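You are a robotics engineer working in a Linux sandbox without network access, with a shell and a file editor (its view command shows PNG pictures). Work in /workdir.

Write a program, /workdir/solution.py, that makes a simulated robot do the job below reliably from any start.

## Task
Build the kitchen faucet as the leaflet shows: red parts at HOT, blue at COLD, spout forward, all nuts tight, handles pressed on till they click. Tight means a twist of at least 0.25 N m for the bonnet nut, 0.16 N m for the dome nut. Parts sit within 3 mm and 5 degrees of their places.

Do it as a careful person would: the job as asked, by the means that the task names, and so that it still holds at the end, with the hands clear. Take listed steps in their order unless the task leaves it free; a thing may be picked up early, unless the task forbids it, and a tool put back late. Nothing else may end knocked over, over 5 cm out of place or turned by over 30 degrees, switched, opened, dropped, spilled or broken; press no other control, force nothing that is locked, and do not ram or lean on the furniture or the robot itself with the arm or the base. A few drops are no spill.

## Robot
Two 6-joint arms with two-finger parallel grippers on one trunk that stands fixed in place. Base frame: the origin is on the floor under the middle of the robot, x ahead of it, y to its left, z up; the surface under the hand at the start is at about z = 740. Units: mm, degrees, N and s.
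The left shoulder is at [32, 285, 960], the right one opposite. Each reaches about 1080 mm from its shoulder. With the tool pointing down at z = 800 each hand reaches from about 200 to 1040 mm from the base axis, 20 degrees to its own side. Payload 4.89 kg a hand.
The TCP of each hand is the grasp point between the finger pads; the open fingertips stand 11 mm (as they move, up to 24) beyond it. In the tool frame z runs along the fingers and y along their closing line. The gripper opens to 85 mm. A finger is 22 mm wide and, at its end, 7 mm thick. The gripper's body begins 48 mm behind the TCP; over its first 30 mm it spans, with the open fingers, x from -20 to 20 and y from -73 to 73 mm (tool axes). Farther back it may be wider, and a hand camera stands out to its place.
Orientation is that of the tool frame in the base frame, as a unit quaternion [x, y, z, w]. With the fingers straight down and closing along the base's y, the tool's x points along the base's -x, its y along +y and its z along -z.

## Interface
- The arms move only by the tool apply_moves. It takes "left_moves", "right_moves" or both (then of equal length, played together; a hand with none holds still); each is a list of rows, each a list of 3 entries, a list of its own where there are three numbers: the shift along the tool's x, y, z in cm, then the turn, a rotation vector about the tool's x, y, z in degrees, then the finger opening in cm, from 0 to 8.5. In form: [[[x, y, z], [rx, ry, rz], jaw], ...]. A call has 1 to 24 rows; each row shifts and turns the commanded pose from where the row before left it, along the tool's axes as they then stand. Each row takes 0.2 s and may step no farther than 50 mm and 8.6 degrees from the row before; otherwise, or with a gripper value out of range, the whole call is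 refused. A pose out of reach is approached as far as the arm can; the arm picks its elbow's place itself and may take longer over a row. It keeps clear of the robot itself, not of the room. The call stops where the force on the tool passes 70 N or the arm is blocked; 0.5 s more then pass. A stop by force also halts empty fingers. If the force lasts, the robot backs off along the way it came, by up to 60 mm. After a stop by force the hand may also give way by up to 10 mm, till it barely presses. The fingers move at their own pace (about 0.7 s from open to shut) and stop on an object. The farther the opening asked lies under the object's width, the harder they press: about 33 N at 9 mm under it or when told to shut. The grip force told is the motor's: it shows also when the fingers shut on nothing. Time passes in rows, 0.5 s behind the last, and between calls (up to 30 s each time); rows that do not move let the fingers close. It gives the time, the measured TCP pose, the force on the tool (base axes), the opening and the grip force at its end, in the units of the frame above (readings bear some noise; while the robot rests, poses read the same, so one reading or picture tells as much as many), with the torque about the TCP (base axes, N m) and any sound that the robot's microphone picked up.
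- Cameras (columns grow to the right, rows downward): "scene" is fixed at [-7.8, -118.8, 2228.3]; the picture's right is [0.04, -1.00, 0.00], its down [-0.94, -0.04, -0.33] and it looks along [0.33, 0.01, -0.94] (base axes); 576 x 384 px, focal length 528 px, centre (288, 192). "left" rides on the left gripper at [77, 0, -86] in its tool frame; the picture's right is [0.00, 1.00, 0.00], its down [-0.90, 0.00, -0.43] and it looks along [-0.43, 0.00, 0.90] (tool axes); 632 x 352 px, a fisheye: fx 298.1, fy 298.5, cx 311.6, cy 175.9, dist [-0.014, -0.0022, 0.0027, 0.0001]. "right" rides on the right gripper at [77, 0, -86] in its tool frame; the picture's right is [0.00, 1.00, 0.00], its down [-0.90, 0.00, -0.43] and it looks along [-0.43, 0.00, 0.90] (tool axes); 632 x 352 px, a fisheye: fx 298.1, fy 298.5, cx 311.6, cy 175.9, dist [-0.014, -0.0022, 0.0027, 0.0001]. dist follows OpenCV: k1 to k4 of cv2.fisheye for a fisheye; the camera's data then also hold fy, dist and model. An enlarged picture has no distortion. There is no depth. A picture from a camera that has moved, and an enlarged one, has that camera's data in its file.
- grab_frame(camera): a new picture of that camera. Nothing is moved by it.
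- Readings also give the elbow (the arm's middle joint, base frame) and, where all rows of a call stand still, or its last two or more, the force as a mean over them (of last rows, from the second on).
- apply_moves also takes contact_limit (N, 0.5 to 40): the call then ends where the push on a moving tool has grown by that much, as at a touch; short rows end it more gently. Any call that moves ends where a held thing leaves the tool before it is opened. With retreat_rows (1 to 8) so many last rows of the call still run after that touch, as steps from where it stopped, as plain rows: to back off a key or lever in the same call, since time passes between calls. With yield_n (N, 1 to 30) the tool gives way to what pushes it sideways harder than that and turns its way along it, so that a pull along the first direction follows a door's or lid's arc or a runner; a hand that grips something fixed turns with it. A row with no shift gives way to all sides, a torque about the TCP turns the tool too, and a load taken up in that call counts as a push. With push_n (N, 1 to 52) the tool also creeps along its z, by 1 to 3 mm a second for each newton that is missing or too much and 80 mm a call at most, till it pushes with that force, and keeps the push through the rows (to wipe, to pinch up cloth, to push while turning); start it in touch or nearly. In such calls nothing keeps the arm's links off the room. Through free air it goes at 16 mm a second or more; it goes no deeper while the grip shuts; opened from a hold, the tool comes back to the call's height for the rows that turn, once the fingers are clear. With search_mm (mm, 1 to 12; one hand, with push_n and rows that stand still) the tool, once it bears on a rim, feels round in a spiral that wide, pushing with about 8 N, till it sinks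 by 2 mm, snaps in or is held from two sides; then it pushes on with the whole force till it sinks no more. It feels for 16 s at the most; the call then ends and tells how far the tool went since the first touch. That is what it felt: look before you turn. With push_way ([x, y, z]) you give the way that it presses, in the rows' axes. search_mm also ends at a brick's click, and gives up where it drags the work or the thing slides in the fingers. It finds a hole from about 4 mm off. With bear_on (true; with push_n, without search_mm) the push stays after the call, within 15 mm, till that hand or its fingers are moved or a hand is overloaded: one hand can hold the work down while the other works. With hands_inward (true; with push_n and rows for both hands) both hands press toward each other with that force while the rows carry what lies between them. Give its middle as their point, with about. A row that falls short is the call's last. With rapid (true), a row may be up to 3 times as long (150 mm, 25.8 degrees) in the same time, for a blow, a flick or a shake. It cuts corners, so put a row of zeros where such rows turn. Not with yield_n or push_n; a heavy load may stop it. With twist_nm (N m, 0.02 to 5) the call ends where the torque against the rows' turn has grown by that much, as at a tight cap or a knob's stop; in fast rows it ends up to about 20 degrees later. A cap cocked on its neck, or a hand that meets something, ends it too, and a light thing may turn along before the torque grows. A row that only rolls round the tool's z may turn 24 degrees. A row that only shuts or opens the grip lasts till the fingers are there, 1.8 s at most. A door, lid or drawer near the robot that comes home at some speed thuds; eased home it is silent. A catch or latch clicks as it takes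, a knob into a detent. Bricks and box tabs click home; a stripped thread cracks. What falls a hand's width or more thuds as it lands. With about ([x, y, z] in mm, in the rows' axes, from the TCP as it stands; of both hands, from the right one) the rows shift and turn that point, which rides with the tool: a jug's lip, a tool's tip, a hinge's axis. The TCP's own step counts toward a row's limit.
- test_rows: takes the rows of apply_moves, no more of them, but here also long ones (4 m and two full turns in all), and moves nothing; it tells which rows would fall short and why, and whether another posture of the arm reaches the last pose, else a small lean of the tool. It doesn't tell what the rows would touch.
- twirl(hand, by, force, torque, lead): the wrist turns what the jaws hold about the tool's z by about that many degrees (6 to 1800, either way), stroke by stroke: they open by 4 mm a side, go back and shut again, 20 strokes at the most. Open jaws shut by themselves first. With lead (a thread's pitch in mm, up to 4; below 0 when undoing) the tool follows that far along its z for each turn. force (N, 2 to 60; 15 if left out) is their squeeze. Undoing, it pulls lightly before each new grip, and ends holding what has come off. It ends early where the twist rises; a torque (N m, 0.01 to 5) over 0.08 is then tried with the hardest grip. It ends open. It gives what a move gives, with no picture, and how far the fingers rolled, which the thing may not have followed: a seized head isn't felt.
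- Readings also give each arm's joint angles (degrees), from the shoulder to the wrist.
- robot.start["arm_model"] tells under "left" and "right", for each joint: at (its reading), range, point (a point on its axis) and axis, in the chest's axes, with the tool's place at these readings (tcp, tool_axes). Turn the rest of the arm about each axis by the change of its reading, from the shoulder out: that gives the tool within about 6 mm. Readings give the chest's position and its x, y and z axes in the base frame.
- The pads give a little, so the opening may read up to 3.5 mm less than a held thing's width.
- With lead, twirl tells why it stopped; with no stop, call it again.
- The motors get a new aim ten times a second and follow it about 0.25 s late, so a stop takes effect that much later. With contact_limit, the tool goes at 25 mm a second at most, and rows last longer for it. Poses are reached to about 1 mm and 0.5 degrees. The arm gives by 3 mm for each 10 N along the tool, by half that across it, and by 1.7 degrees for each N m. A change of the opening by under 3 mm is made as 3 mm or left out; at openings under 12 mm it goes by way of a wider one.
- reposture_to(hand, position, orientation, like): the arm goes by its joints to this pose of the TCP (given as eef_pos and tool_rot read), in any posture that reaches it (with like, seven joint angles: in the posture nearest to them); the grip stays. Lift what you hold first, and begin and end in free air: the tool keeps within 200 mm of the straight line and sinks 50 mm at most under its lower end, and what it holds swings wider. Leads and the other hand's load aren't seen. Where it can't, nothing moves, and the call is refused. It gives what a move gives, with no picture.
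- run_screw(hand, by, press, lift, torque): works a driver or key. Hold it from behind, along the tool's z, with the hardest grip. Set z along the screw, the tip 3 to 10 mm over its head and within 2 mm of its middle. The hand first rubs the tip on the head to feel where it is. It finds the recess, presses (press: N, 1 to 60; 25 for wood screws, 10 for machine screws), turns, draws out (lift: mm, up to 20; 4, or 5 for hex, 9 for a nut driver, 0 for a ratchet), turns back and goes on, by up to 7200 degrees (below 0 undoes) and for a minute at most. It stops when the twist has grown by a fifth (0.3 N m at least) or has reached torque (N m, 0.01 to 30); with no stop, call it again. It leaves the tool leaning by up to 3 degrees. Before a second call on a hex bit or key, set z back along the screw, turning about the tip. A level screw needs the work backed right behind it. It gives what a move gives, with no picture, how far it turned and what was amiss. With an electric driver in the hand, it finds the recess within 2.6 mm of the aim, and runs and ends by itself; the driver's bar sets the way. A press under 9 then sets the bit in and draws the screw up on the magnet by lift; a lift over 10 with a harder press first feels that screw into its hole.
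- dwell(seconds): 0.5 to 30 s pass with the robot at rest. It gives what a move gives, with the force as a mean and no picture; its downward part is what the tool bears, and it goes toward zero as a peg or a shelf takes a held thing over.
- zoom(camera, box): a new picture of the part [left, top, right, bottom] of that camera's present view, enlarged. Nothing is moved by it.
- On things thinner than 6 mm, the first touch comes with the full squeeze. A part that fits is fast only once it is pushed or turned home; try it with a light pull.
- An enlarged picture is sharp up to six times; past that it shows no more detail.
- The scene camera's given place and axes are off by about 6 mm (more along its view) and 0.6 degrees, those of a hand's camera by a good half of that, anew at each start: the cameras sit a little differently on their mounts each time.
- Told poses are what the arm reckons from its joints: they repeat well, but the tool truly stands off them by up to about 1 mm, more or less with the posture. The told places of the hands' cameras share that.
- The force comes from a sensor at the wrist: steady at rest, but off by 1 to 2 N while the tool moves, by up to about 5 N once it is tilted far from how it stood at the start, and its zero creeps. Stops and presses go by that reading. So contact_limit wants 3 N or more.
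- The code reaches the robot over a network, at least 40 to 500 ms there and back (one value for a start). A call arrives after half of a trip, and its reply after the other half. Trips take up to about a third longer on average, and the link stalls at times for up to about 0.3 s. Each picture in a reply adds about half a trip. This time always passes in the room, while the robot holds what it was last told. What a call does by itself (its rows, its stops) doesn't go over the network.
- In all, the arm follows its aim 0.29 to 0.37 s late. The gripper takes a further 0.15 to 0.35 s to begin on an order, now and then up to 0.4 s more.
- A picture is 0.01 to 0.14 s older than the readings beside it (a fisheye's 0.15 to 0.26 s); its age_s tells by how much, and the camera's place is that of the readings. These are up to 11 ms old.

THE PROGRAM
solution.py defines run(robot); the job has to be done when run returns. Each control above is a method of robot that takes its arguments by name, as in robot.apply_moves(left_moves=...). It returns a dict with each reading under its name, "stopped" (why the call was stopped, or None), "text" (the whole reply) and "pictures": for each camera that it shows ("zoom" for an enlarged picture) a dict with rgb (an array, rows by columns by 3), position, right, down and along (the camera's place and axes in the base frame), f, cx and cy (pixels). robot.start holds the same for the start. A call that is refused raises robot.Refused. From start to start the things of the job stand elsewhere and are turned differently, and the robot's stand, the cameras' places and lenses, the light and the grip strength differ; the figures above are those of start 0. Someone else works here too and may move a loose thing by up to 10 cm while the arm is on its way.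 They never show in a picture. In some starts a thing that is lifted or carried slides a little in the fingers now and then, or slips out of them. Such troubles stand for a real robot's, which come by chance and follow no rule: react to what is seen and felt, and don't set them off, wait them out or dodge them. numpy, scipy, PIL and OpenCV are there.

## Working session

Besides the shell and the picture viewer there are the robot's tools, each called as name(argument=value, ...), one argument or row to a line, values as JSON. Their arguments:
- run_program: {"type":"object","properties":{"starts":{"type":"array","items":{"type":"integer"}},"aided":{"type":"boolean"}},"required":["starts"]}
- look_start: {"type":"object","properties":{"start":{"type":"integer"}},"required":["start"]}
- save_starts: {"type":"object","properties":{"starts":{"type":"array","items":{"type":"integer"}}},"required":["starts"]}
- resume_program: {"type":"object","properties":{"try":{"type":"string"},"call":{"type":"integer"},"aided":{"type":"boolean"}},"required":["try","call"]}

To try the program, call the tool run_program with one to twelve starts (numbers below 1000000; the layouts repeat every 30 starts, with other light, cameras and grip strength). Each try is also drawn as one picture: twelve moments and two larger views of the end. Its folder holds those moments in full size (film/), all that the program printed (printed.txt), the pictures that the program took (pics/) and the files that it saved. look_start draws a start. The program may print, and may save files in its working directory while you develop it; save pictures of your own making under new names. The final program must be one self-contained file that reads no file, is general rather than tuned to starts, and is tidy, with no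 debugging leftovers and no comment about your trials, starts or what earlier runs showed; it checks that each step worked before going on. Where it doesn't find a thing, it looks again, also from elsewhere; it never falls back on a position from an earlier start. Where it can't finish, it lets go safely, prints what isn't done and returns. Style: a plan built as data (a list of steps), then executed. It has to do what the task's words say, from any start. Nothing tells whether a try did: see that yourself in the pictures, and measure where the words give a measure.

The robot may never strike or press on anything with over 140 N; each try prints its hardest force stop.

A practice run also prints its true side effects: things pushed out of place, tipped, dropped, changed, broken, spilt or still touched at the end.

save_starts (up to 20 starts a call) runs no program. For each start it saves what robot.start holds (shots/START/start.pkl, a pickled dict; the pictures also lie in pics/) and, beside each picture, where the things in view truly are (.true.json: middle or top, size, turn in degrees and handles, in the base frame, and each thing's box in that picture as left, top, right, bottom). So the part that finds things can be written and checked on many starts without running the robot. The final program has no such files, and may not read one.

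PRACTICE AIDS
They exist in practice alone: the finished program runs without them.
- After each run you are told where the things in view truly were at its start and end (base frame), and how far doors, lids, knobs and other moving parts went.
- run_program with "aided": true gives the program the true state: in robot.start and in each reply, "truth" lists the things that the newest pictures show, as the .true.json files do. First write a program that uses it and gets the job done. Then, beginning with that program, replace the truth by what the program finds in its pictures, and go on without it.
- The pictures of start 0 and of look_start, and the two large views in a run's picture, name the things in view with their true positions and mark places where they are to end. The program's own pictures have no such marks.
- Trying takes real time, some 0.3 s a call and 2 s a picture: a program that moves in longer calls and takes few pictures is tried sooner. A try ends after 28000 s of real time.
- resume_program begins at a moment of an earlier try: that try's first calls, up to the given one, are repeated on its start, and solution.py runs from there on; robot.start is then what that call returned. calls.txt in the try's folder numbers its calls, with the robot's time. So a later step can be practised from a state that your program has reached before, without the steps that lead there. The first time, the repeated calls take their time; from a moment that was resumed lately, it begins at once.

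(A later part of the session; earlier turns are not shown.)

run_program(
  starts=[96,69,71,94,67,68,70,73],
  aided=true,
)

```text
start 96: the program ran to its end; ended at 1431 s after 844 calls; force stops 0; side effects: none; picture: runs/025_start96/film.png
truly, at the start (base frame, mm): faucet body middle [735.0, 8.0, 789.0], turned -103.0 degrees; seat washer middle [529.0, -228.0, 743.0], turned -119.0 degrees; hot cartridge middle [842.0, -244.0, 763.0], turned -159.0 degrees; valve cover middle [710.0, 394.0, 758.0], turned 119.0 degrees; seat washer middle [752.0, -247.0, 743.0], turned -22.0 degrees; cold cartridge middle [544.0, 192.0, 763.0], turned -95.0 degrees; valve cover middle [766.0, -488.0, 758.0], turned 77.0 degrees; slip ring middle [555.0, 3.0, 757.0], turned -87.0 degrees; swing spout middle [859.0, -312.0, 755.0], turned 168.0 degrees; slip ring middle [559.0, -67.0, 757.0], turned -87.0 degrees; bonnet nut middle [701.0, 225.0, 747.0], turned -77.0 degrees; hot handle middle [606.0, -382.0, 753.0], turned -112.0 degrees; bonnet nut middle [603.0, -285.0, 747.0], turned -125.0 degrees; cold handle middle [602.0, 320.0, 753.0], turned -86.0 degrees; dome nut middle [777.0, 321.0, 751.0], turned -24.0 degrees; washer board middle [557.0, -32.0, 747.0], turned -87.0 degrees
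truly, at the end (base frame, mm): faucet body middle [735.0, 8.0, 789.0], turned -103.0 degrees; seat washer middle [759.0, 106.0, 797.0], turned -101.0 degrees; hot cartridge middle [758.0, 105.0, 823.0], turned -122.0 degrees; valve cover middle [758.0, 105.0, 808.0], turned -134.0 degrees; seat washer middle [712.0, -89.0, 797.0], turned 3.0 degrees; cold cartridge middle [713.0, -89.0, 823.0], turned -158.0 degrees; valve cover middle [714.0, -90.0, 808.0], turned 19.0 degrees; slip ring middle [736.0, 8.0, 792.0], turned -88.0 degrees; swing spout middle [658.0, 27.0, 830.0], turned -104.0 degrees; slip ring middle [736.0, 8.0, 827.0], turned -104.0 degrees; bonnet nut middle [758.0, 106.0, 812.0], turned -98.0 degrees; hot handle middle [758.0, 105.0, 845.0], turned -80.0 degrees; bonnet nut middle [713.0, -89.0, 812.0], turned -116.0 degrees; cold handle middle [713.0, -89.0, 845.0], turned -111.0 degrees; dome nut middle [735.0, 8.0, 840.0], turned -50.0 degrees
1 setbacks; The faucet is built.; real 2202 cpu 136 MB 442

start 69: the program ran to its end; ended at 1934 s after 1006 calls; force stops 0; side effects: none; picture: runs/025_start69/film.png
truly, at the start (base frame, mm): faucet body middle [474.0, 16.0, 789.0], turned -92.0 degrees; seat washer middle [490.0, 333.0, 743.0], turned -170.0 degrees; hot cartridge middle [345.0, -60.0, 763.0], turned -168.0 degrees; valve cover middle [535.0, 243.0, 758.0], turned -124.0 degrees; seat washer middle [481.0, -187.0, 743.0], turned 8.0 degrees; cold cartridge middle [299.0, 374.0, 763.0], turned -105.0 degrees; valve cover middle [545.0, -279.0, 758.0], turned 65.0 degrees; slip ring middle [270.0, 142.0, 757.0], turned -90.0 degrees; swing spout middle [406.0, -370.0, 755.0], turned 137.0 degrees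; slip ring middle [269.0, 72.0, 757.0], turned -90.0 degrees; bonnet nut middle [407.0, 289.0, 747.0], turned -112.0 degrees; hot handle middle [289.0, -245.0, 753.0], turned -83.0 degrees; bonnet nut middle [394.0, -217.0, 747.0], turned 150.0 degrees; cold handle middle [251.0, 309.0, 753.0], turned -119.0 degrees; dome nut middle [342.0, 454.0, 751.0], turned 163.0 degrees; leaflet middle [730.0, 72.0, 873.0], turned -86.0 degrees
truly, at the end (base frame, mm): faucet body middle [474.0, 16.0, 789.0], turned -92.0 degrees; seat washer middle [478.0, 115.0, 797.0], turned 149.0 degrees; hot cartridge middle [478.0, 115.0, 823.0], turned -155.0 degrees; valve cover middle [478.0, 115.0, 808.0], turned -142.0 degrees; seat washer middle [469.0, -84.0, 797.0], turned 30.0 degrees; cold cartridge middle [470.0, -85.0, 823.0], turned -167.0 degrees; valve cover middle [470.0, -85.0, 808.0], turned -87.0 degrees; slip ring middle [473.0, 16.0, 827.0], turned -121.0 degrees; swing spout middle [394.0, 18.0, 830.0], turned -91.0 degrees; slip ring middle [474.0, 15.0, 792.0], turned -79.0 degrees; bonnet nut middle [478.0, 115.0, 812.0], turned -136.0 degrees; hot handle middle [478.0, 115.0, 845.0], turned -47.0 degrees; bonnet nut middle [470.0, -84.0, 812.0], turned 155.0 degrees; cold handle middle [470.0, -85.0, 845.0], turned -153.0 degrees; dome nut middle [474.0, 16.0, 840.0], turned 109.0 degrees; spout rest middle [475.0, -412.0, 763.0], turned -80.0 degrees
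3 setbacks; The faucet is built.; real 2652 cpu 172 MB 462

start 71: the program ran to its end; ended at 1560 s after 844 calls; force stops 0; side effects: none; picture: runs/025_start71/film.png
truly, at the start (base frame, mm): faucet body middle [527.0, -46.0, 789.0], turned -91.0 degrees; seat washer middle [311.0, -129.0, 758.0], turned 36.0 degrees; hot cartridge middle [375.0, -252.0, 763.0], turned -68.0 degrees; valve cover middle [581.0, 185.0, 758.0], turned -169.0 degrees; seat washer middle [403.0, -353.0, 743.0], turned -140.0 degrees; cold cartridge middle [339.0, 224.0, 763.0], turned -64.0 degrees; valve cover middle [492.0, -267.0, 758.0], turned 90.0 degrees; slip ring middle [299.0, -32.0, 757.0], turned -84.0 degrees; swing spout middle [456.0, -535.0, 768.0], turned -85.0 degrees; slip ring middle [307.0, -101.0, 757.0], turned -83.0 degrees; bonnet nut middle [401.0, 147.0, 747.0], turned 98.0 degrees; hot handle middle [293.0, -398.0, 753.0], turned 172.0 degrees; bonnet nut middle [424.0, -320.0, 747.0], turned -117.0 degrees; cold handle middle [421.0, 225.0, 753.0], turned 16.0 degrees; dome nut middle [456.0, 317.0, 751.0], turned -118.0 degrees; spout rest middle [529.0, -471.0, 763.0], turned -99.0 degrees
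truly, at the end (base frame, mm): faucet body middle [527.0, -46.0, 789.0], turned -91.0 degrees; seat washer middle [530.0, 55.0, 797.0], turned 43.0 degrees; hot cartridge middle [530.0, 55.0, 823.0], turned -112.0 degrees; valve cover middle [529.0, 54.0, 808.0], turned 161.0 degrees; seat washer middle [526.0, -145.0, 797.0], turned -102.0 degrees; cold cartridge middle [526.0, -146.0, 823.0], turned -95.0 degrees; valve cover middle [526.0, -146.0, 808.0], turned -75.0 degrees; slip ring middle [528.0, -45.0, 792.0], turned -65.0 degrees; swing spout middle [448.0, -43.0, 830.0], turned -92.0 degrees; slip ring middle [527.0, -46.0, 827.0], turned -91.0 degrees; bonnet nut middle [529.0, 54.0, 812.0], turned 85.0 degrees; hot handle middle [530.0, 55.0, 845.0], turned -129.0 degrees; bonnet nut middle [526.0, -146.0, 812.0], turned -111.0 degrees; cold handle middle [526.0, -146.0, 845.0], turned -16.0 degrees; dome nut middle [527.0, -46.0, 840.0], turned -148.0 degrees; spout rest middle [529.0, -471.0, 763.0], turned -99.0 degrees
2 setbacks; The faucet is built.; real 2332 cpu 119 MB 446

start 94: the program ran to its end; ended at 1296 s after 795 calls; force stops 0; side effects: none; picture: runs/025_start94/film.png
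truly, at the start (base frame, mm): faucet body middle [598.0, -31.0, 789.0], turned -88.0 degrees; seat washer middle [575.0, 169.0, 743.0], turned -144.0 degrees; hot cartridge middle [691.0, -252.0, 763.0], turned 101.0 degrees; valve cover middle [653.0, 205.0, 758.0], turned 169.0 degrees; seat washer middle [453.0, -72.0, 743.0], turned -178.0 degrees; cold cartridge middle [381.0, 373.0, 763.0], turned -108.0 degrees; valve cover middle [343.0, -292.0, 758.0], turned -62.0 degrees; slip ring middle [398.0, 74.0, 757.0], turned -86.0 degrees; swing spout middle [606.0, -357.0, 787.0], turned -112.0 degrees; slip ring middle [403.0, 4.0, 757.0], turned -86.0 degrees; bonnet nut middle [580.0, 205.0, 747.0], turned -103.0 degrees; hot handle middle [352.0, -158.0, 753.0], turned 75.0 degrees; bonnet nut middle [437.0, -191.0, 747.0], turned -8.0 degrees; cold handle middle [376.0, 222.0, 753.0], turned 101.0 degrees; dome nut middle [593.0, 419.0, 751.0], turned -21.0 degrees; spout rest middle [622.0, -325.0, 763.0], turned -95.0 degrees
truly, at the end (base frame, mm): faucet body middle [598.0, -31.0, 789.0], turned -88.0 degrees; seat washer middle [602.0, -131.0, 797.0], turned -175.0 degrees; hot cartridge middle [594.0, 69.0, 823.0], turned 134.0 degrees; valve cover middle [594.0, 69.0, 808.0], turned 156.0 degrees; seat washer middle [594.0, 69.0, 797.0], turned -174.0 degrees; cold cartridge middle [602.0, -131.0, 823.0], turned -151.0 degrees; valve cover middle [603.0, -132.0, 808.0], turned -62.0 degrees; slip ring middle [598.0, -31.0, 827.0], turned -88.0 degrees; swing spout middle [519.0, -34.0, 830.0], turned -88.0 degrees; slip ring middle [599.0, -31.0, 792.0], turned -81.0 degrees; bonnet nut middle [594.0, 69.0, 812.0], turned -129.0 degrees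; hot handle middle [594.0, 69.0, 845.0], turned 78.0 degrees; bonnet nut middle [602.0, -131.0, 812.0], turned -14.0 degrees; cold handle middle [602.0, -131.0, 845.0], turned 74.0 degrees; dome nut middle [598.0, -31.0, 840.0], turned -58.0 degrees; spout rest middle [622.0, -325.0, 763.0], turned -95.0 degrees
1 setbacks; The faucet is built.; real 2078 cpu 127 MB 443

start 67: the program ran to its end; ended at 1366 s after 766 calls; force stops 0; side effects: none; picture: runs/025_start67/film.png
truly, at the start (base frame, mm): faucet body middle [499.0, 100.0, 789.0], turned -88.0 degrees; seat washer middle [299.0, 220.0, 748.0], turned -11.0 degrees; hot cartridge middle [226.0, -80.0, 763.0], turned -169.0 degrees; valve cover middle [639.0, 313.0, 758.0], turned -176.0 degrees; seat washer middle [366.0, 125.0, 747.0], turned 65.0 degrees; cold cartridge middle [314.0, 318.0, 763.0], turned 169.0 degrees; valve cover middle [537.0, -129.0, 758.0], turned 92.0 degrees; slip ring middle [326.0, 123.0, 757.0], turned -89.0 degrees; swing spout middle [527.0, -283.0, 783.0], turned 143.0 degrees; slip ring middle [328.0, 53.0, 757.0], turned -89.0 degrees; bonnet nut middle [402.0, 329.0, 747.0], turned 52.0 degrees; hot handle middle [327.0, -96.0, 753.0], turned -173.0 degrees; bonnet nut middle [400.0, -109.0, 747.0], turned 49.0 degrees; cold handle middle [319.0, 414.0, 753.0], turned 6.0 degrees; dome nut middle [388.0, 526.0, 751.0], turned -58.0 degrees; spout rest middle [503.0, -218.0, 763.0], turned -80.0 degrees
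truly, at the end (base frame, mm): faucet body middle [499.0, 100.0, 789.0], turned -88.0 degrees; seat washer middle [503.0, 1.0, 797.0], turned -70.0 degrees; hot cartridge middle [495.0, 201.0, 823.0], turned -120.0 degrees; valve cover middle [495.0, 202.0, 808.0], turned -53.0 degrees; seat washer middle [495.0, 200.0, 797.0], turned 69.0 degrees; cold cartridge middle [503.0, 1.0, 823.0], turned 141.0 degrees; valve cover middle [503.0, 0.0, 808.0], turned 94.0 degrees; slip ring middle [500.0, 100.0, 792.0], turned -85.0 degrees; swing spout middle [420.0, 96.0, 830.0], turned -87.0 degrees; slip ring middle [499.0, 100.0, 827.0], turned -104.0 degrees; bonnet nut middle [495.0, 200.0, 812.0], turned 34.0 degrees; hot handle middle [495.0, 201.0, 845.0], turned -141.0 degrees; bonnet nut middle [503.0, 1.0, 812.0], turned 54.0 degrees; cold handle middle [503.0, 1.0, 845.0], turned -51.0 degrees; dome nut middle [499.0, 100.0, 840.0], turned -110.0 degrees
0 setbacks; The faucet is built.; real 2142 cpu 135 MB 447

start 68: the program ran to its end; ended at 1458 s after 689 calls; force stops 0; side effects: none; picture: runs/025_start68/film.png
truly, at the start (base frame, mm): faucet body middle [706.0, 15.0, 789.0], turned -86.0 degrees; seat washer middle [543.0, 40.0, 743.0], turned 179.0 degrees; hot cartridge middle [532.0, -413.0, 763.0], turned 48.0 degrees; valve cover middle [776.0, 293.0, 758.0], turned 171.0 degrees; seat washer middle [513.0, -152.0, 749.0], turned -81.0 degrees; cold cartridge middle [611.0, 217.0, 763.0], turned 32.0 degrees; valve cover middle [667.0, -209.0, 758.0], turned -63.0 degrees; slip ring middle [457.0, -20.0, 757.0], turned -81.0 degrees; swing spout middle [774.0, -403.0, 772.0], turned -99.0 degrees; slip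 ring middle [469.0, -89.0, 757.0], turned -81.0 degrees; bonnet nut middle [572.0, 125.0, 747.0], turned 31.0 degrees; hot handle middle [451.0, -242.0, 753.0], turned -91.0 degrees; bonnet nut middle [548.0, -260.0, 747.0], turned -147.0 degrees; cold handle middle [565.0, 322.0, 753.0], turned 135.0 degrees; dome nut middle [789.0, 404.0, 751.0], turned 5.0 degrees; spout rest middle [719.0, -382.0, 763.0], turned -73.0 degrees
truly, at the end (base frame, mm): faucet body middle [706.0, 15.0, 789.0], turned -86.0 degrees; seat washer middle [698.0, 115.0, 797.0], turned -179.0 degrees; hot cartridge middle [699.0, 115.0, 823.0], turned 99.0 degrees; valve cover middle [699.0, 114.0, 808.0], turned 175.0 degrees; seat washer middle [713.0, -84.0, 797.0], turned -65.0 degrees; cold cartridge middle [714.0, -85.0, 823.0], turned 6.0 degrees; valve cover middle [714.0, -86.0, 808.0], turned 166.0 degrees; slip ring middle [707.0, 15.0, 792.0], turned -56.0 degrees; swing spout middle [627.0, 8.0, 830.0], turned -85.0 degrees; slip ring middle [706.0, 14.0, 827.0], turned -85.0 degrees; bonnet nut middle [698.0, 114.0, 812.0], turned 5.0 degrees; hot handle middle [699.0, 115.0, 845.0], turned -72.0 degrees; bonnet nut middle [714.0, -85.0, 812.0], turned -140.0 degrees; cold handle middle [714.0, -85.0, 845.0], turned 109.0 degrees; dome nut middle [706.0, 15.0, 840.0], turned -17.0 degrees
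0 setbacks; The faucet is built.; real 2191 cpu 118 MB 433

start 70: the program ran to its end; ended at 1484 s after 752 calls; force stops 0; side effects: none; picture: runs/025_start70/film.png
truly, at the start (base frame, mm): faucet body middle [545.0, 16.0, 789.0], turned -92.0 degrees; seat washer middle [398.0, 130.0, 743.0], turned -114.0 degrees; hot cartridge middle [341.0, -407.0, 763.0], turned -41.0 degrees; valve cover middle [501.0, 460.0, 758.0], turned -96.0 degrees; seat washer middle [440.0, 251.0, 743.0], turned -133.0 degrees; cold cartridge middle [323.0, 385.0, 763.0], turned -156.0 degrees; valve cover middle [683.0, -225.0, 758.0], turned 103.0 degrees; slip ring middle [302.0, 151.0, 757.0], turned -89.0 degrees; swing spout middle [489.0, -300.0, 766.0], turned -10.0 degrees; slip ring middle [303.0, 81.0, 757.0], turned -89.0 degrees; bonnet nut middle [595.0, 267.0, 747.0], turned 70.0 degrees; hot handle middle [303.0, -204.0, 753.0], turned -99.0 degrees; bonnet nut middle [334.0, -88.0, 747.0], turned 95.0 degrees; cold handle middle [389.0, 321.0, 753.0], turned -51.0 degrees; dome nut middle [652.0, 359.0, 751.0], turned 143.0 degrees; spout rest middle [493.0, -336.0, 763.0], turned -96.0 degrees
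truly, at the end (base frame, mm): faucet body middle [545.0, 16.0, 789.0], turned -92.0 degrees; seat washer middle [548.0, 117.0, 797.0], turned -137.0 degrees; hot cartridge middle [549.0, 116.0, 823.0], turned 19.0 degrees; valve cover middle [548.0, 116.0, 808.0], turned -143.0 degrees; seat washer middle [541.0, -83.0, 797.0], turned -147.0 degrees; cold cartridge middle [541.0, -84.0, 823.0], turned 144.0 degrees; valve cover middle [542.0, -83.0, 808.0], turned 116.0 degrees; slip ring middle [544.0, 16.0, 827.0], turned -122.0 degrees; swing spout middle [466.0, 20.0, 830.0], turned -93.0 degrees; slip ring middle [546.0, 16.0, 792.0], turned -78.0 degrees; bonnet nut middle [548.0, 116.0, 812.0], turned 34.0 degrees; hot handle middle [549.0, 116.0, 845.0], turned -87.0 degrees; bonnet nut middle [541.0, -83.0, 812.0], turned 94.0 degrees; cold handle middle [541.0, -84.0, 845.0], turned -98.0 degrees; dome nut middle [545.0, 16.0, 840.0], turned 111.0 degrees; spout rest middle [493.0, -336.0, 763.0], turned -96.0 degrees
1 setbacks; The faucet is built.; real 2242 cpu 119 MB 430

start 73: the program ran to its end; ended at 1404 s after 720 calls; force stops 0; side effects: none; picture: runs/025_start73/film.png
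truly, at the start (base frame, mm): faucet body middle [493.0, -21.0, 789.0], turned -90.0 degrees; seat washer middle [418.0, 244.0, 743.0], turned -39.0 degrees; hot cartridge middle [639.0, -226.0, 763.0], turned -2.0 degrees; valve cover middle [515.0, 227.0, 758.0], turned -38.0 degrees; seat washer middle [273.0, 114.0, 743.0], turned -176.0 degrees; cold cartridge middle [519.0, 355.0, 763.0], turned 104.0 degrees; valve cover middle [453.0, -267.0, 758.0], turned -30.0 degrees; slip ring middle [306.0, -78.0, 757.0], turned -91.0 degrees; swing spout middle [545.0, -480.0, 766.0], turned 77.0 degrees; slip ring middle [305.0, -148.0, 757.0], turned -91.0 degrees; bonnet nut middle [350.0, 109.0, 747.0], turned 80.0 degrees; hot handle middle [333.0, -315.0, 753.0], turned -132.0 degrees; bonnet nut middle [539.0, -255.0, 747.0], turned -35.0 degrees; cold handle middle [366.0, 362.0, 753.0], turned 155.0 degrees; dome nut middle [645.0, 315.0, 751.0], turned 31.0 degrees; leaflet middle [777.0, 42.0, 873.0], turned -95.0 degrees
truly, at the end (base frame, mm): faucet body middle [493.0, -21.0, 789.0], turned -90.0 degrees; seat washer middle [493.0, -122.0, 797.0], turned -61.0 degrees; hot cartridge middle [492.0, 79.0, 823.0], turned 28.0 degrees; valve cover middle [492.0, 78.0, 808.0], turned -98.0 degrees; seat washer middle [493.0, 78.0, 797.0], turned 173.0 degrees; cold cartridge middle [493.0, -122.0, 823.0], turned 60.0 degrees; valve cover middle [494.0, -122.0, 808.0], turned -15.0 degrees; slip ring middle [493.0, -22.0, 792.0], turned -78.0 degrees; swing spout middle [413.0, -21.0, 830.0], turned -90.0 degrees; slip ring middle [493.0, -22.0, 827.0], turned -91.0 degrees; bonnet nut middle [492.0, 79.0, 812.0], turned 71.0 degrees; hot handle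 middle [492.0, 79.0, 845.0], turned -87.0 degrees; bonnet nut middle [493.0, -121.0, 812.0], turned -27.0 degrees; cold handle middle [493.0, -122.0, 845.0], turned 94.0 degrees; dome nut middle [493.0, -21.0, 840.0], turned 2.0 degrees; spout rest middle [520.0, -424.0, 763.0], turned -104.0 degrees
0 setbacks; The faucet is built.; real 2109 cpu 100 MB 437
```

```bash
cd /workdir; for s in 96 69 71 94 70; do echo "=== $s"; grep '!!' runs/025_start$s/log.txt | cut -c1-200; done; for s in 96 69 71; do echo == $s; grep -v test: runs/025_start$s/log.txt | awk '/== mount the swing/{p=1} /== mount the slip ring/{p=0} p' | grep -v chart | cut -c1-150 ; done; grep -h "twirl" runs/025_start96/log.txt | cut -c1-250
```

```text
=== 96
[287s c203] !! mount the cold cartridge at COLD: the cold cartridge slipped out of the left hand
[1431s c844] !! The faucet is built.
=== 69
[844s c398] !! mount the hot handle at HOT: the hot handle slipped out of the right hand
[1215s c645] !! mount the swing spout at POST: the swing spout slipped out of the right hand
[1412s c758] !! mount the swing spout at POST: the swing spout is no longer where it was seen
[1934s c1006] !! The faucet is built.
=== 71
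[248s c163] !! mount the hot cartridge at HOT: the hot cartridge slipped out of the right hand
[638s c362] !! mount the bonnet nut at COLD: the bonnet nut slipped out of the right hand
[1560s c844] !! The faucet is built.
=== 94
[702s c404] !! mount the valve cover at COLD: the valve cover slipped out of the right hand
[1296s c795] !! The faucet is built.
=== 70
[177s c101] !! mount the seat washer at HOT: the fingers do not hold the seat washer
[1484s c752] !! The faucet is built.
== 96
[957s c587] == mount the swing spout at POST
[976s c596]    fit [ 774.8 -333.1  757.8] tilt 89.4 m 0.76 v170,171 
[976s c596]   inspect [ 774.8 -333.1  757.8] tilt 89.4 m 0.76 true [859.0, -312.0, 755.0] tilt 90 
[990s c600]    last [ 775.  -333.1  757.8] tilt 89.4 m 0.86 moved 0.2 v172 
[994s c601]   straddle right [ 774.8 -332.9  758.2] tilt 88.7 m 0.72 tool [ 835.6 -313.1  773.1] yaw 16 tilt 27 jaw 25 v172 
[995s c603]   grasp open 18.0 held [64.   5.7 14.3] m 0.54 slant 65 able ['left', 'right'] 
[1008s c609]   set down [ 570.3 -298.9  755.1] tilt 20.4 m 0.54 tool tilt 47 yaw 20 
[1015s c615]    fit [ 565.  -276.3  755.5] tilt 33.5 m 0.15 v174,175 
[1015s c615]   inspect [ 565.  -276.3  755.5] tilt 33.5 m 0.15 true [647.0, -244.0, 755.0] tilt 90 
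[1073s c659]    fit [ 566.4 -276.6  758.8] tilt 89.4 m 0.75 v188,189 
[1073s c659]   inspect [ 566.4 -276.6  758.8] tilt 89.4 m 0.75 true [647.0, -244.0, 755.0] tilt 90 
[1082s c662]    last [ 566.3 -277.7  758.8] tilt 89.4 m 0.85 moved 1.1 v190 
[1086s c663]   straddle right [ 566.3 -277.1  759. ] tilt 90.1 m 0.74 tool [ 622.3 -246.4  774.2] yaw 25 tilt 28 jaw 32 v190 
[1087s c665]   grasp open 18.0 held [64.   4.8 15.1] m 0.62 slant 66 able ['left', 'right'] (cpu 15)
[1101s c671]   set down [ 592.7 -257.4  754.5] tilt 19.7 m 0.62 tool tilt 48 yaw -80 
[1108s c677]    fit [ 595.  -256.7  741.7] tilt 12.6 m 0.75 v192,193 
[1108s c677]   inspect [ 595.  -256.7  741.7] tilt 12.6 m 0.75 true [596.0, -341.0, 766.0] tilt 12 
[1115s c680]    last [ 596.1 -256.1  741.7] tilt 12.6 m 1.00 moved 1.3 v194 
[1120s c683]   straddle right [ 594.9 -256.5  741.9] tilt 12.6 m 0.80 tool [ 595.4 -334.4  770.5] yaw -88 tilt 12 jaw 32 v194 
[1122s c685]   grasp open 17.6 held [70.6 -0.9 44.2] m 0.99 slant 1 able ['left', 'right'] 
[1134s c691]    fixture [734.8   8.4 790. ] tilt 0.0 m 0.88 moved 0.9 v196 
[1134s c691]   seat [734.8   8.4 790. ] yaw 167 v196 
[1136s c693]    watch [734.1   7.8 841.7] tilt 1.1 m 0.98 held [70.1  0.3 43.6] v197 
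[1142s c696]    watch [734.    8.9 793.9] tilt 2.4 m 0.98 held [69.1 -0.2 44.4] v198 
[1142s c696]   lower ok [734.    8.9 793.9] 
[1150s c704]    sits? [734.3   8.8 794. ] tilt 0.0 m 0.63 raw 0.63 v199,200 
[1150s c704]   sits True true [658.0, 26.0, 829.0] tilt 3 
== 69
[1177s c628] == mount the swing spout at POST
[1190s c635]    fit [ 492.5 -371.1  763. ] tilt 92.9 m 0.56 v176,177 
[1190s c635]   inspect [ 492.5 -371.1  763. ] tilt 92.9 m 0.56 true [406.0, -370.0, 755.0] tilt 96 
[1201s c638]    last [ 490.6 -371.2  763. ] tilt 92.9 m 0.68 moved 1.9 v178 
[1208s c641]   straddle right [ 492.  -371.6  763.1] tilt 95.8 m 0.71 tool [ 449.4 -356.   775.2] yaw 21 tilt 43 jaw 32 v178 
[1210s c643]   grasp open 18.0 held [-29.  -11.2  31.3] m 0.57 slant 53 able ['left', 'right'] 
[1215s c645]    stop: apply_moves stopped in row 6 (right hand): the held thing left the tool; the commanded pose is now the measured one
[1215s c645] !! mount the swing spout at POST: the swing spout slipped out of the right hand
[1291s c695]    sits? [471.8  15.2 789.9] tilt 0.0 m 0.28 raw 0.28 v192,193 
[1291s c695]    sits? [472.1  15.8 790.4] tilt 5.4 m 0.36 raw 0.36 v192,193 
[1299s c701]    fit [456.5  -6.9 836. ] tilt 71.4 m 0.04 v194,195 
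[1299s c701]   inspect [456.5  -6.9 836. ] tilt 71.4 m 0.04 true [421.0, -372.0, 755.0] tilt 90 
[1299s c701]   sits False true [421.0, -372.0, 755.0] tilt 90 
[1325s c711]    fit [-111.7  895.6 -526.9] tilt 117.0 m 0.00 v196,197 
[1325s c711]   inspect [-111.7  895.6 -526.9] tilt 117.0 m 0.00 true [421.0, -372.0, 755.0] tilt 90 
[1401s c755]    fit [ 507.9 -369.   761.8] tilt 92.2 m 0.70 v210,211 
[1401s c755]   inspect [ 507.9 -369.   761.8] tilt 92.2 m 0.70 true [421.0, -372.0, 755.0] tilt 90 
[1412s c758]    last [ 505.3 -368.9  761.8] tilt 92.2 m 0.89 moved 2.6 v212 
[1412s c758] !! mount the swing spout at POST: the swing spout is no longer where it was seen
[1487s c807]    sits? [471.9  15.3 789.4] tilt 0.0 m 0.29 raw 0.29 v225,226 
[1487s c807]    sits? [472.5  15.6 788.1] tilt 2.8 m 0.33 raw 0.33 v225,226 
[1495s c813]    fit [483.4  22.1 771. ] tilt 22.0 m 0.17 v227,228 
[1495s c813]   inspect [483.4  22.1 771. ] tilt 22.0 m 0.17 true [421.0, -372.0, 755.0] tilt 90 
[1495s c813]   sits False true [421.0, -372.0, 755.0] tilt 90 
[1509s c819]    fit [ 508.8 -368.7  759.7] tilt 88.9 m 0.77 v229,230 
[1509s c819]   inspect [ 508.8 -368.7  759.7] tilt 88.9 m 0.77 true [421.0, -372.0, 755.0] tilt 90 
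[1521s c823]    last [ 508.7 -368.5  759.7] tilt 88.9 m 0.89 moved 0.2 v231 
[1527s c825]   straddle right [ 508.7 -368.8  759.6] tilt 89.9 m 0.81 tool [ 465.5 -357.9  772.7] yaw -156 tilt 39 jaw 25 v231 
[1529s c827]   grasp open 18.0 held [32.2 10.2 30.8] m 0.72 slant 51 able ['left', 'right'] 
[1544s c832]   set down [ 471.5 -280.7  746.8] tilt 21.0 m 0.72 tool tilt 32 yaw -160 
[1552s c838]    fit [ 472.  -278.6  742.9] tilt 12.6 m 0.82 v233,234 
[1552s c838]   inspect [ 472.  -278.6  742.9] tilt 12.6 m 0.82 true [391.0, -306.0, 766.0] tilt 12 
[1561s c841]    last [ 472.  -278.8  742.9] tilt 12.6 m 0.97 moved 0.2 v235 
[1565s c842]   straddle right [ 472.  -278.9  742.2] tilt 12.5 m 0.85 tool [ 408.6 -301.7  768. ] yaw -160 tilt 12 jaw 32 v235 
[1567s c844]   grasp open 18.0 held [60.1  2.7 39.6] m 0.85 slant 1 able ['left', 'right'] 
[1584s c851]    fixture [474.1  15.8 790. ] tilt 0.0 m 0.86 moved 0.2 v237 
[1584s c851]   seat [474.1  15.8 790. ] yaw 177 v237 
[1587s c853]    watch [475.1  18.3 843.6] tilt 5.4 m 0.97 held [60.6 -0.3 37.2] v238 
[1590s c855]    watch [474.   15.3 842.2] tilt 0.9 m 0.98 held [60.8 -0.1 36.1] v239 
[1597s c858]    watch [473.2  15.9 792.2] tilt 1.5 m 0.98 held [59.7  0.2 38. ] v240 
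[1597s c858]   lower ok [473.2  15.9 792.2] 
[1607s c866]    sits? [473.3  15.7 793.9] tilt 0.0 m 0.64 raw 0.64 v241,242 
[1607s c866]   sits True true [394.0, 22.0, 829.0] tilt 3 
== 71
[1165s c661] == mount the swing spout at POST
[1178s c668]    fit [ 540.3 -519.7  746.6] tilt 24.0 m 0.93 v193,194 
[1178s c668]   inspect [ 540.3 -519.7  746.6] tilt 24.0 m 0.93 true [456.0, -535.0, 768.0] tilt 24 
[1194s c672]    last [ 540.2 -520.   746.6] tilt 24.0 m 0.99 moved 0.3 v195 
[1201s c675]   straddle right [ 539.6 -519.9  746.7] tilt 22.9 m 0.95 tool [ 474.8 -533.1  772.9] yaw -173 tilt 17 jaw 32 v195 
[1202s c677]   grasp open 18.0 held [58.3  1.3 41.3] m 0.80 slant 9 able ['left', 'right'] 
[1225s c685]    fixture [527.  -45.5 790. ] tilt 0.0 m 0.93 moved 1.0 v197 
[1225s c685]   seat [527.  -45.5 790. ] yaw -177 v197 
[1228s c687]    watch [528.  -44.7 843.5] tilt 5.4 m 0.97 held [60.1  0.9 38.6] v198 
[1231s c689]    watch [527.  -45.2 841.6] tilt 0.5 m 1.00 held [60.3  0.8 38.3] v199 
[1237s c692]    watch [527.3 -45.2 800.4] tilt 0.4 m 0.96 held [60.5  1.2 37.9] v200 
[1239s c694]    watch [527.5 -45.2 794.4] tilt 1.5 m 0.97 held [60.7  1.  38.5] v201 
[1239s c694]   lower ok [527.5 -45.2 794.4] 
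[1249s c702]    sits? [526.3 -45.6 794.4] tilt 0.0 m 0.69 raw 0.69 v202,203 
[1249s c702]   sits True true [448.0, -43.0, 829.0] tilt 3 
[525s c333]    stop: twirl None fingers rolled: 990.0 strokes: 7
[549s c334]    stop: twirl the twist at the wrist rose to the torque asked for fingers rolled: 82.0 strokes: 3
[683s c383]    stop: twirl the twist at the wrist rose to the torque asked for fingers rolled: 1056.0 strokes: 8
[1304s c777]    stop: twirl None fingers rolled: 950.0 strokes: 6
[1330s c778]    stop: twirl the twist at the wrist rose to the torque asked for fingers rolled: 130.0 strokes: 3
[1388s c814]    stop: twirl the twist at the wrist rose to the torque asked for fingers rolled: 0.0 strokes: 2
```

```bash
cd /workdir; ls; ls dev dev/src; wc -l dev/src/*; ls runs | tail -20; df -h /workdir | tail -1; free -g; nproc
```

```text
dev
pics
runs
shots
solution.py
start0
t1.py
t2.py
t3.py
t4.py
tools_show.py
dev:
__pycache__
build.py
core.py
data.py
edit.py
lib0.py
lv.py
meas.py
mock.py
mount0.pkl
pairs.py
prep.py
rv.py
seats.py
sheet.py
src
t_fit.py
t_grain.py
t_grain2.py
t_grain3.py
t_kin.py
t_meas.py
t_paint.py
t_room.py
t_seat.py
t_seat2.py
t_seek.py
t_side.py
t_side2.py
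t_side3.py
t_side4.py
t_sp.py
t_sp2.py
t_sp3.py
t_sp4.py
t_sp5.py
t_sp6.py
t_sp7.py
trace.py
v_fit.py

dev/src:
00_head.py
10_hand.py
20_shapes.py
25_parts.py
28_chart.py
30_calib.py
35_room.py
40_motion.py
45_grips.py
50_job.py
60_plan.py
  147 dev/src/00_head.py
  209 dev/src/10_hand.py
  218 dev/src/20_shapes.py
   25 dev/src/25_parts.py
  113 dev/src/28_chart.py
   44 dev/src/30_calib.py
  296 dev/src/35_room.py
  158 dev/src/40_motion.py
  149 dev/src/45_grips.py
  412 dev/src/50_job.py
   67 dev/src/60_plan.py
 1838 total
022_start47
022_start48
022_start49
023_start42
024_start60
024_start61
024_start62
024_start63
024_start64
024_start65
024_start66
024_start72
025_start67
025_start68
025_start69
025_start70
025_start71
025_start73
025_start94
025_start96
/dev/vda        252G  3.9G   78G   5% /
               total        used        free      shared  buff/cache   available
Mem:               3           0           3           0           0           3
Swap:              0           0           0
2
```

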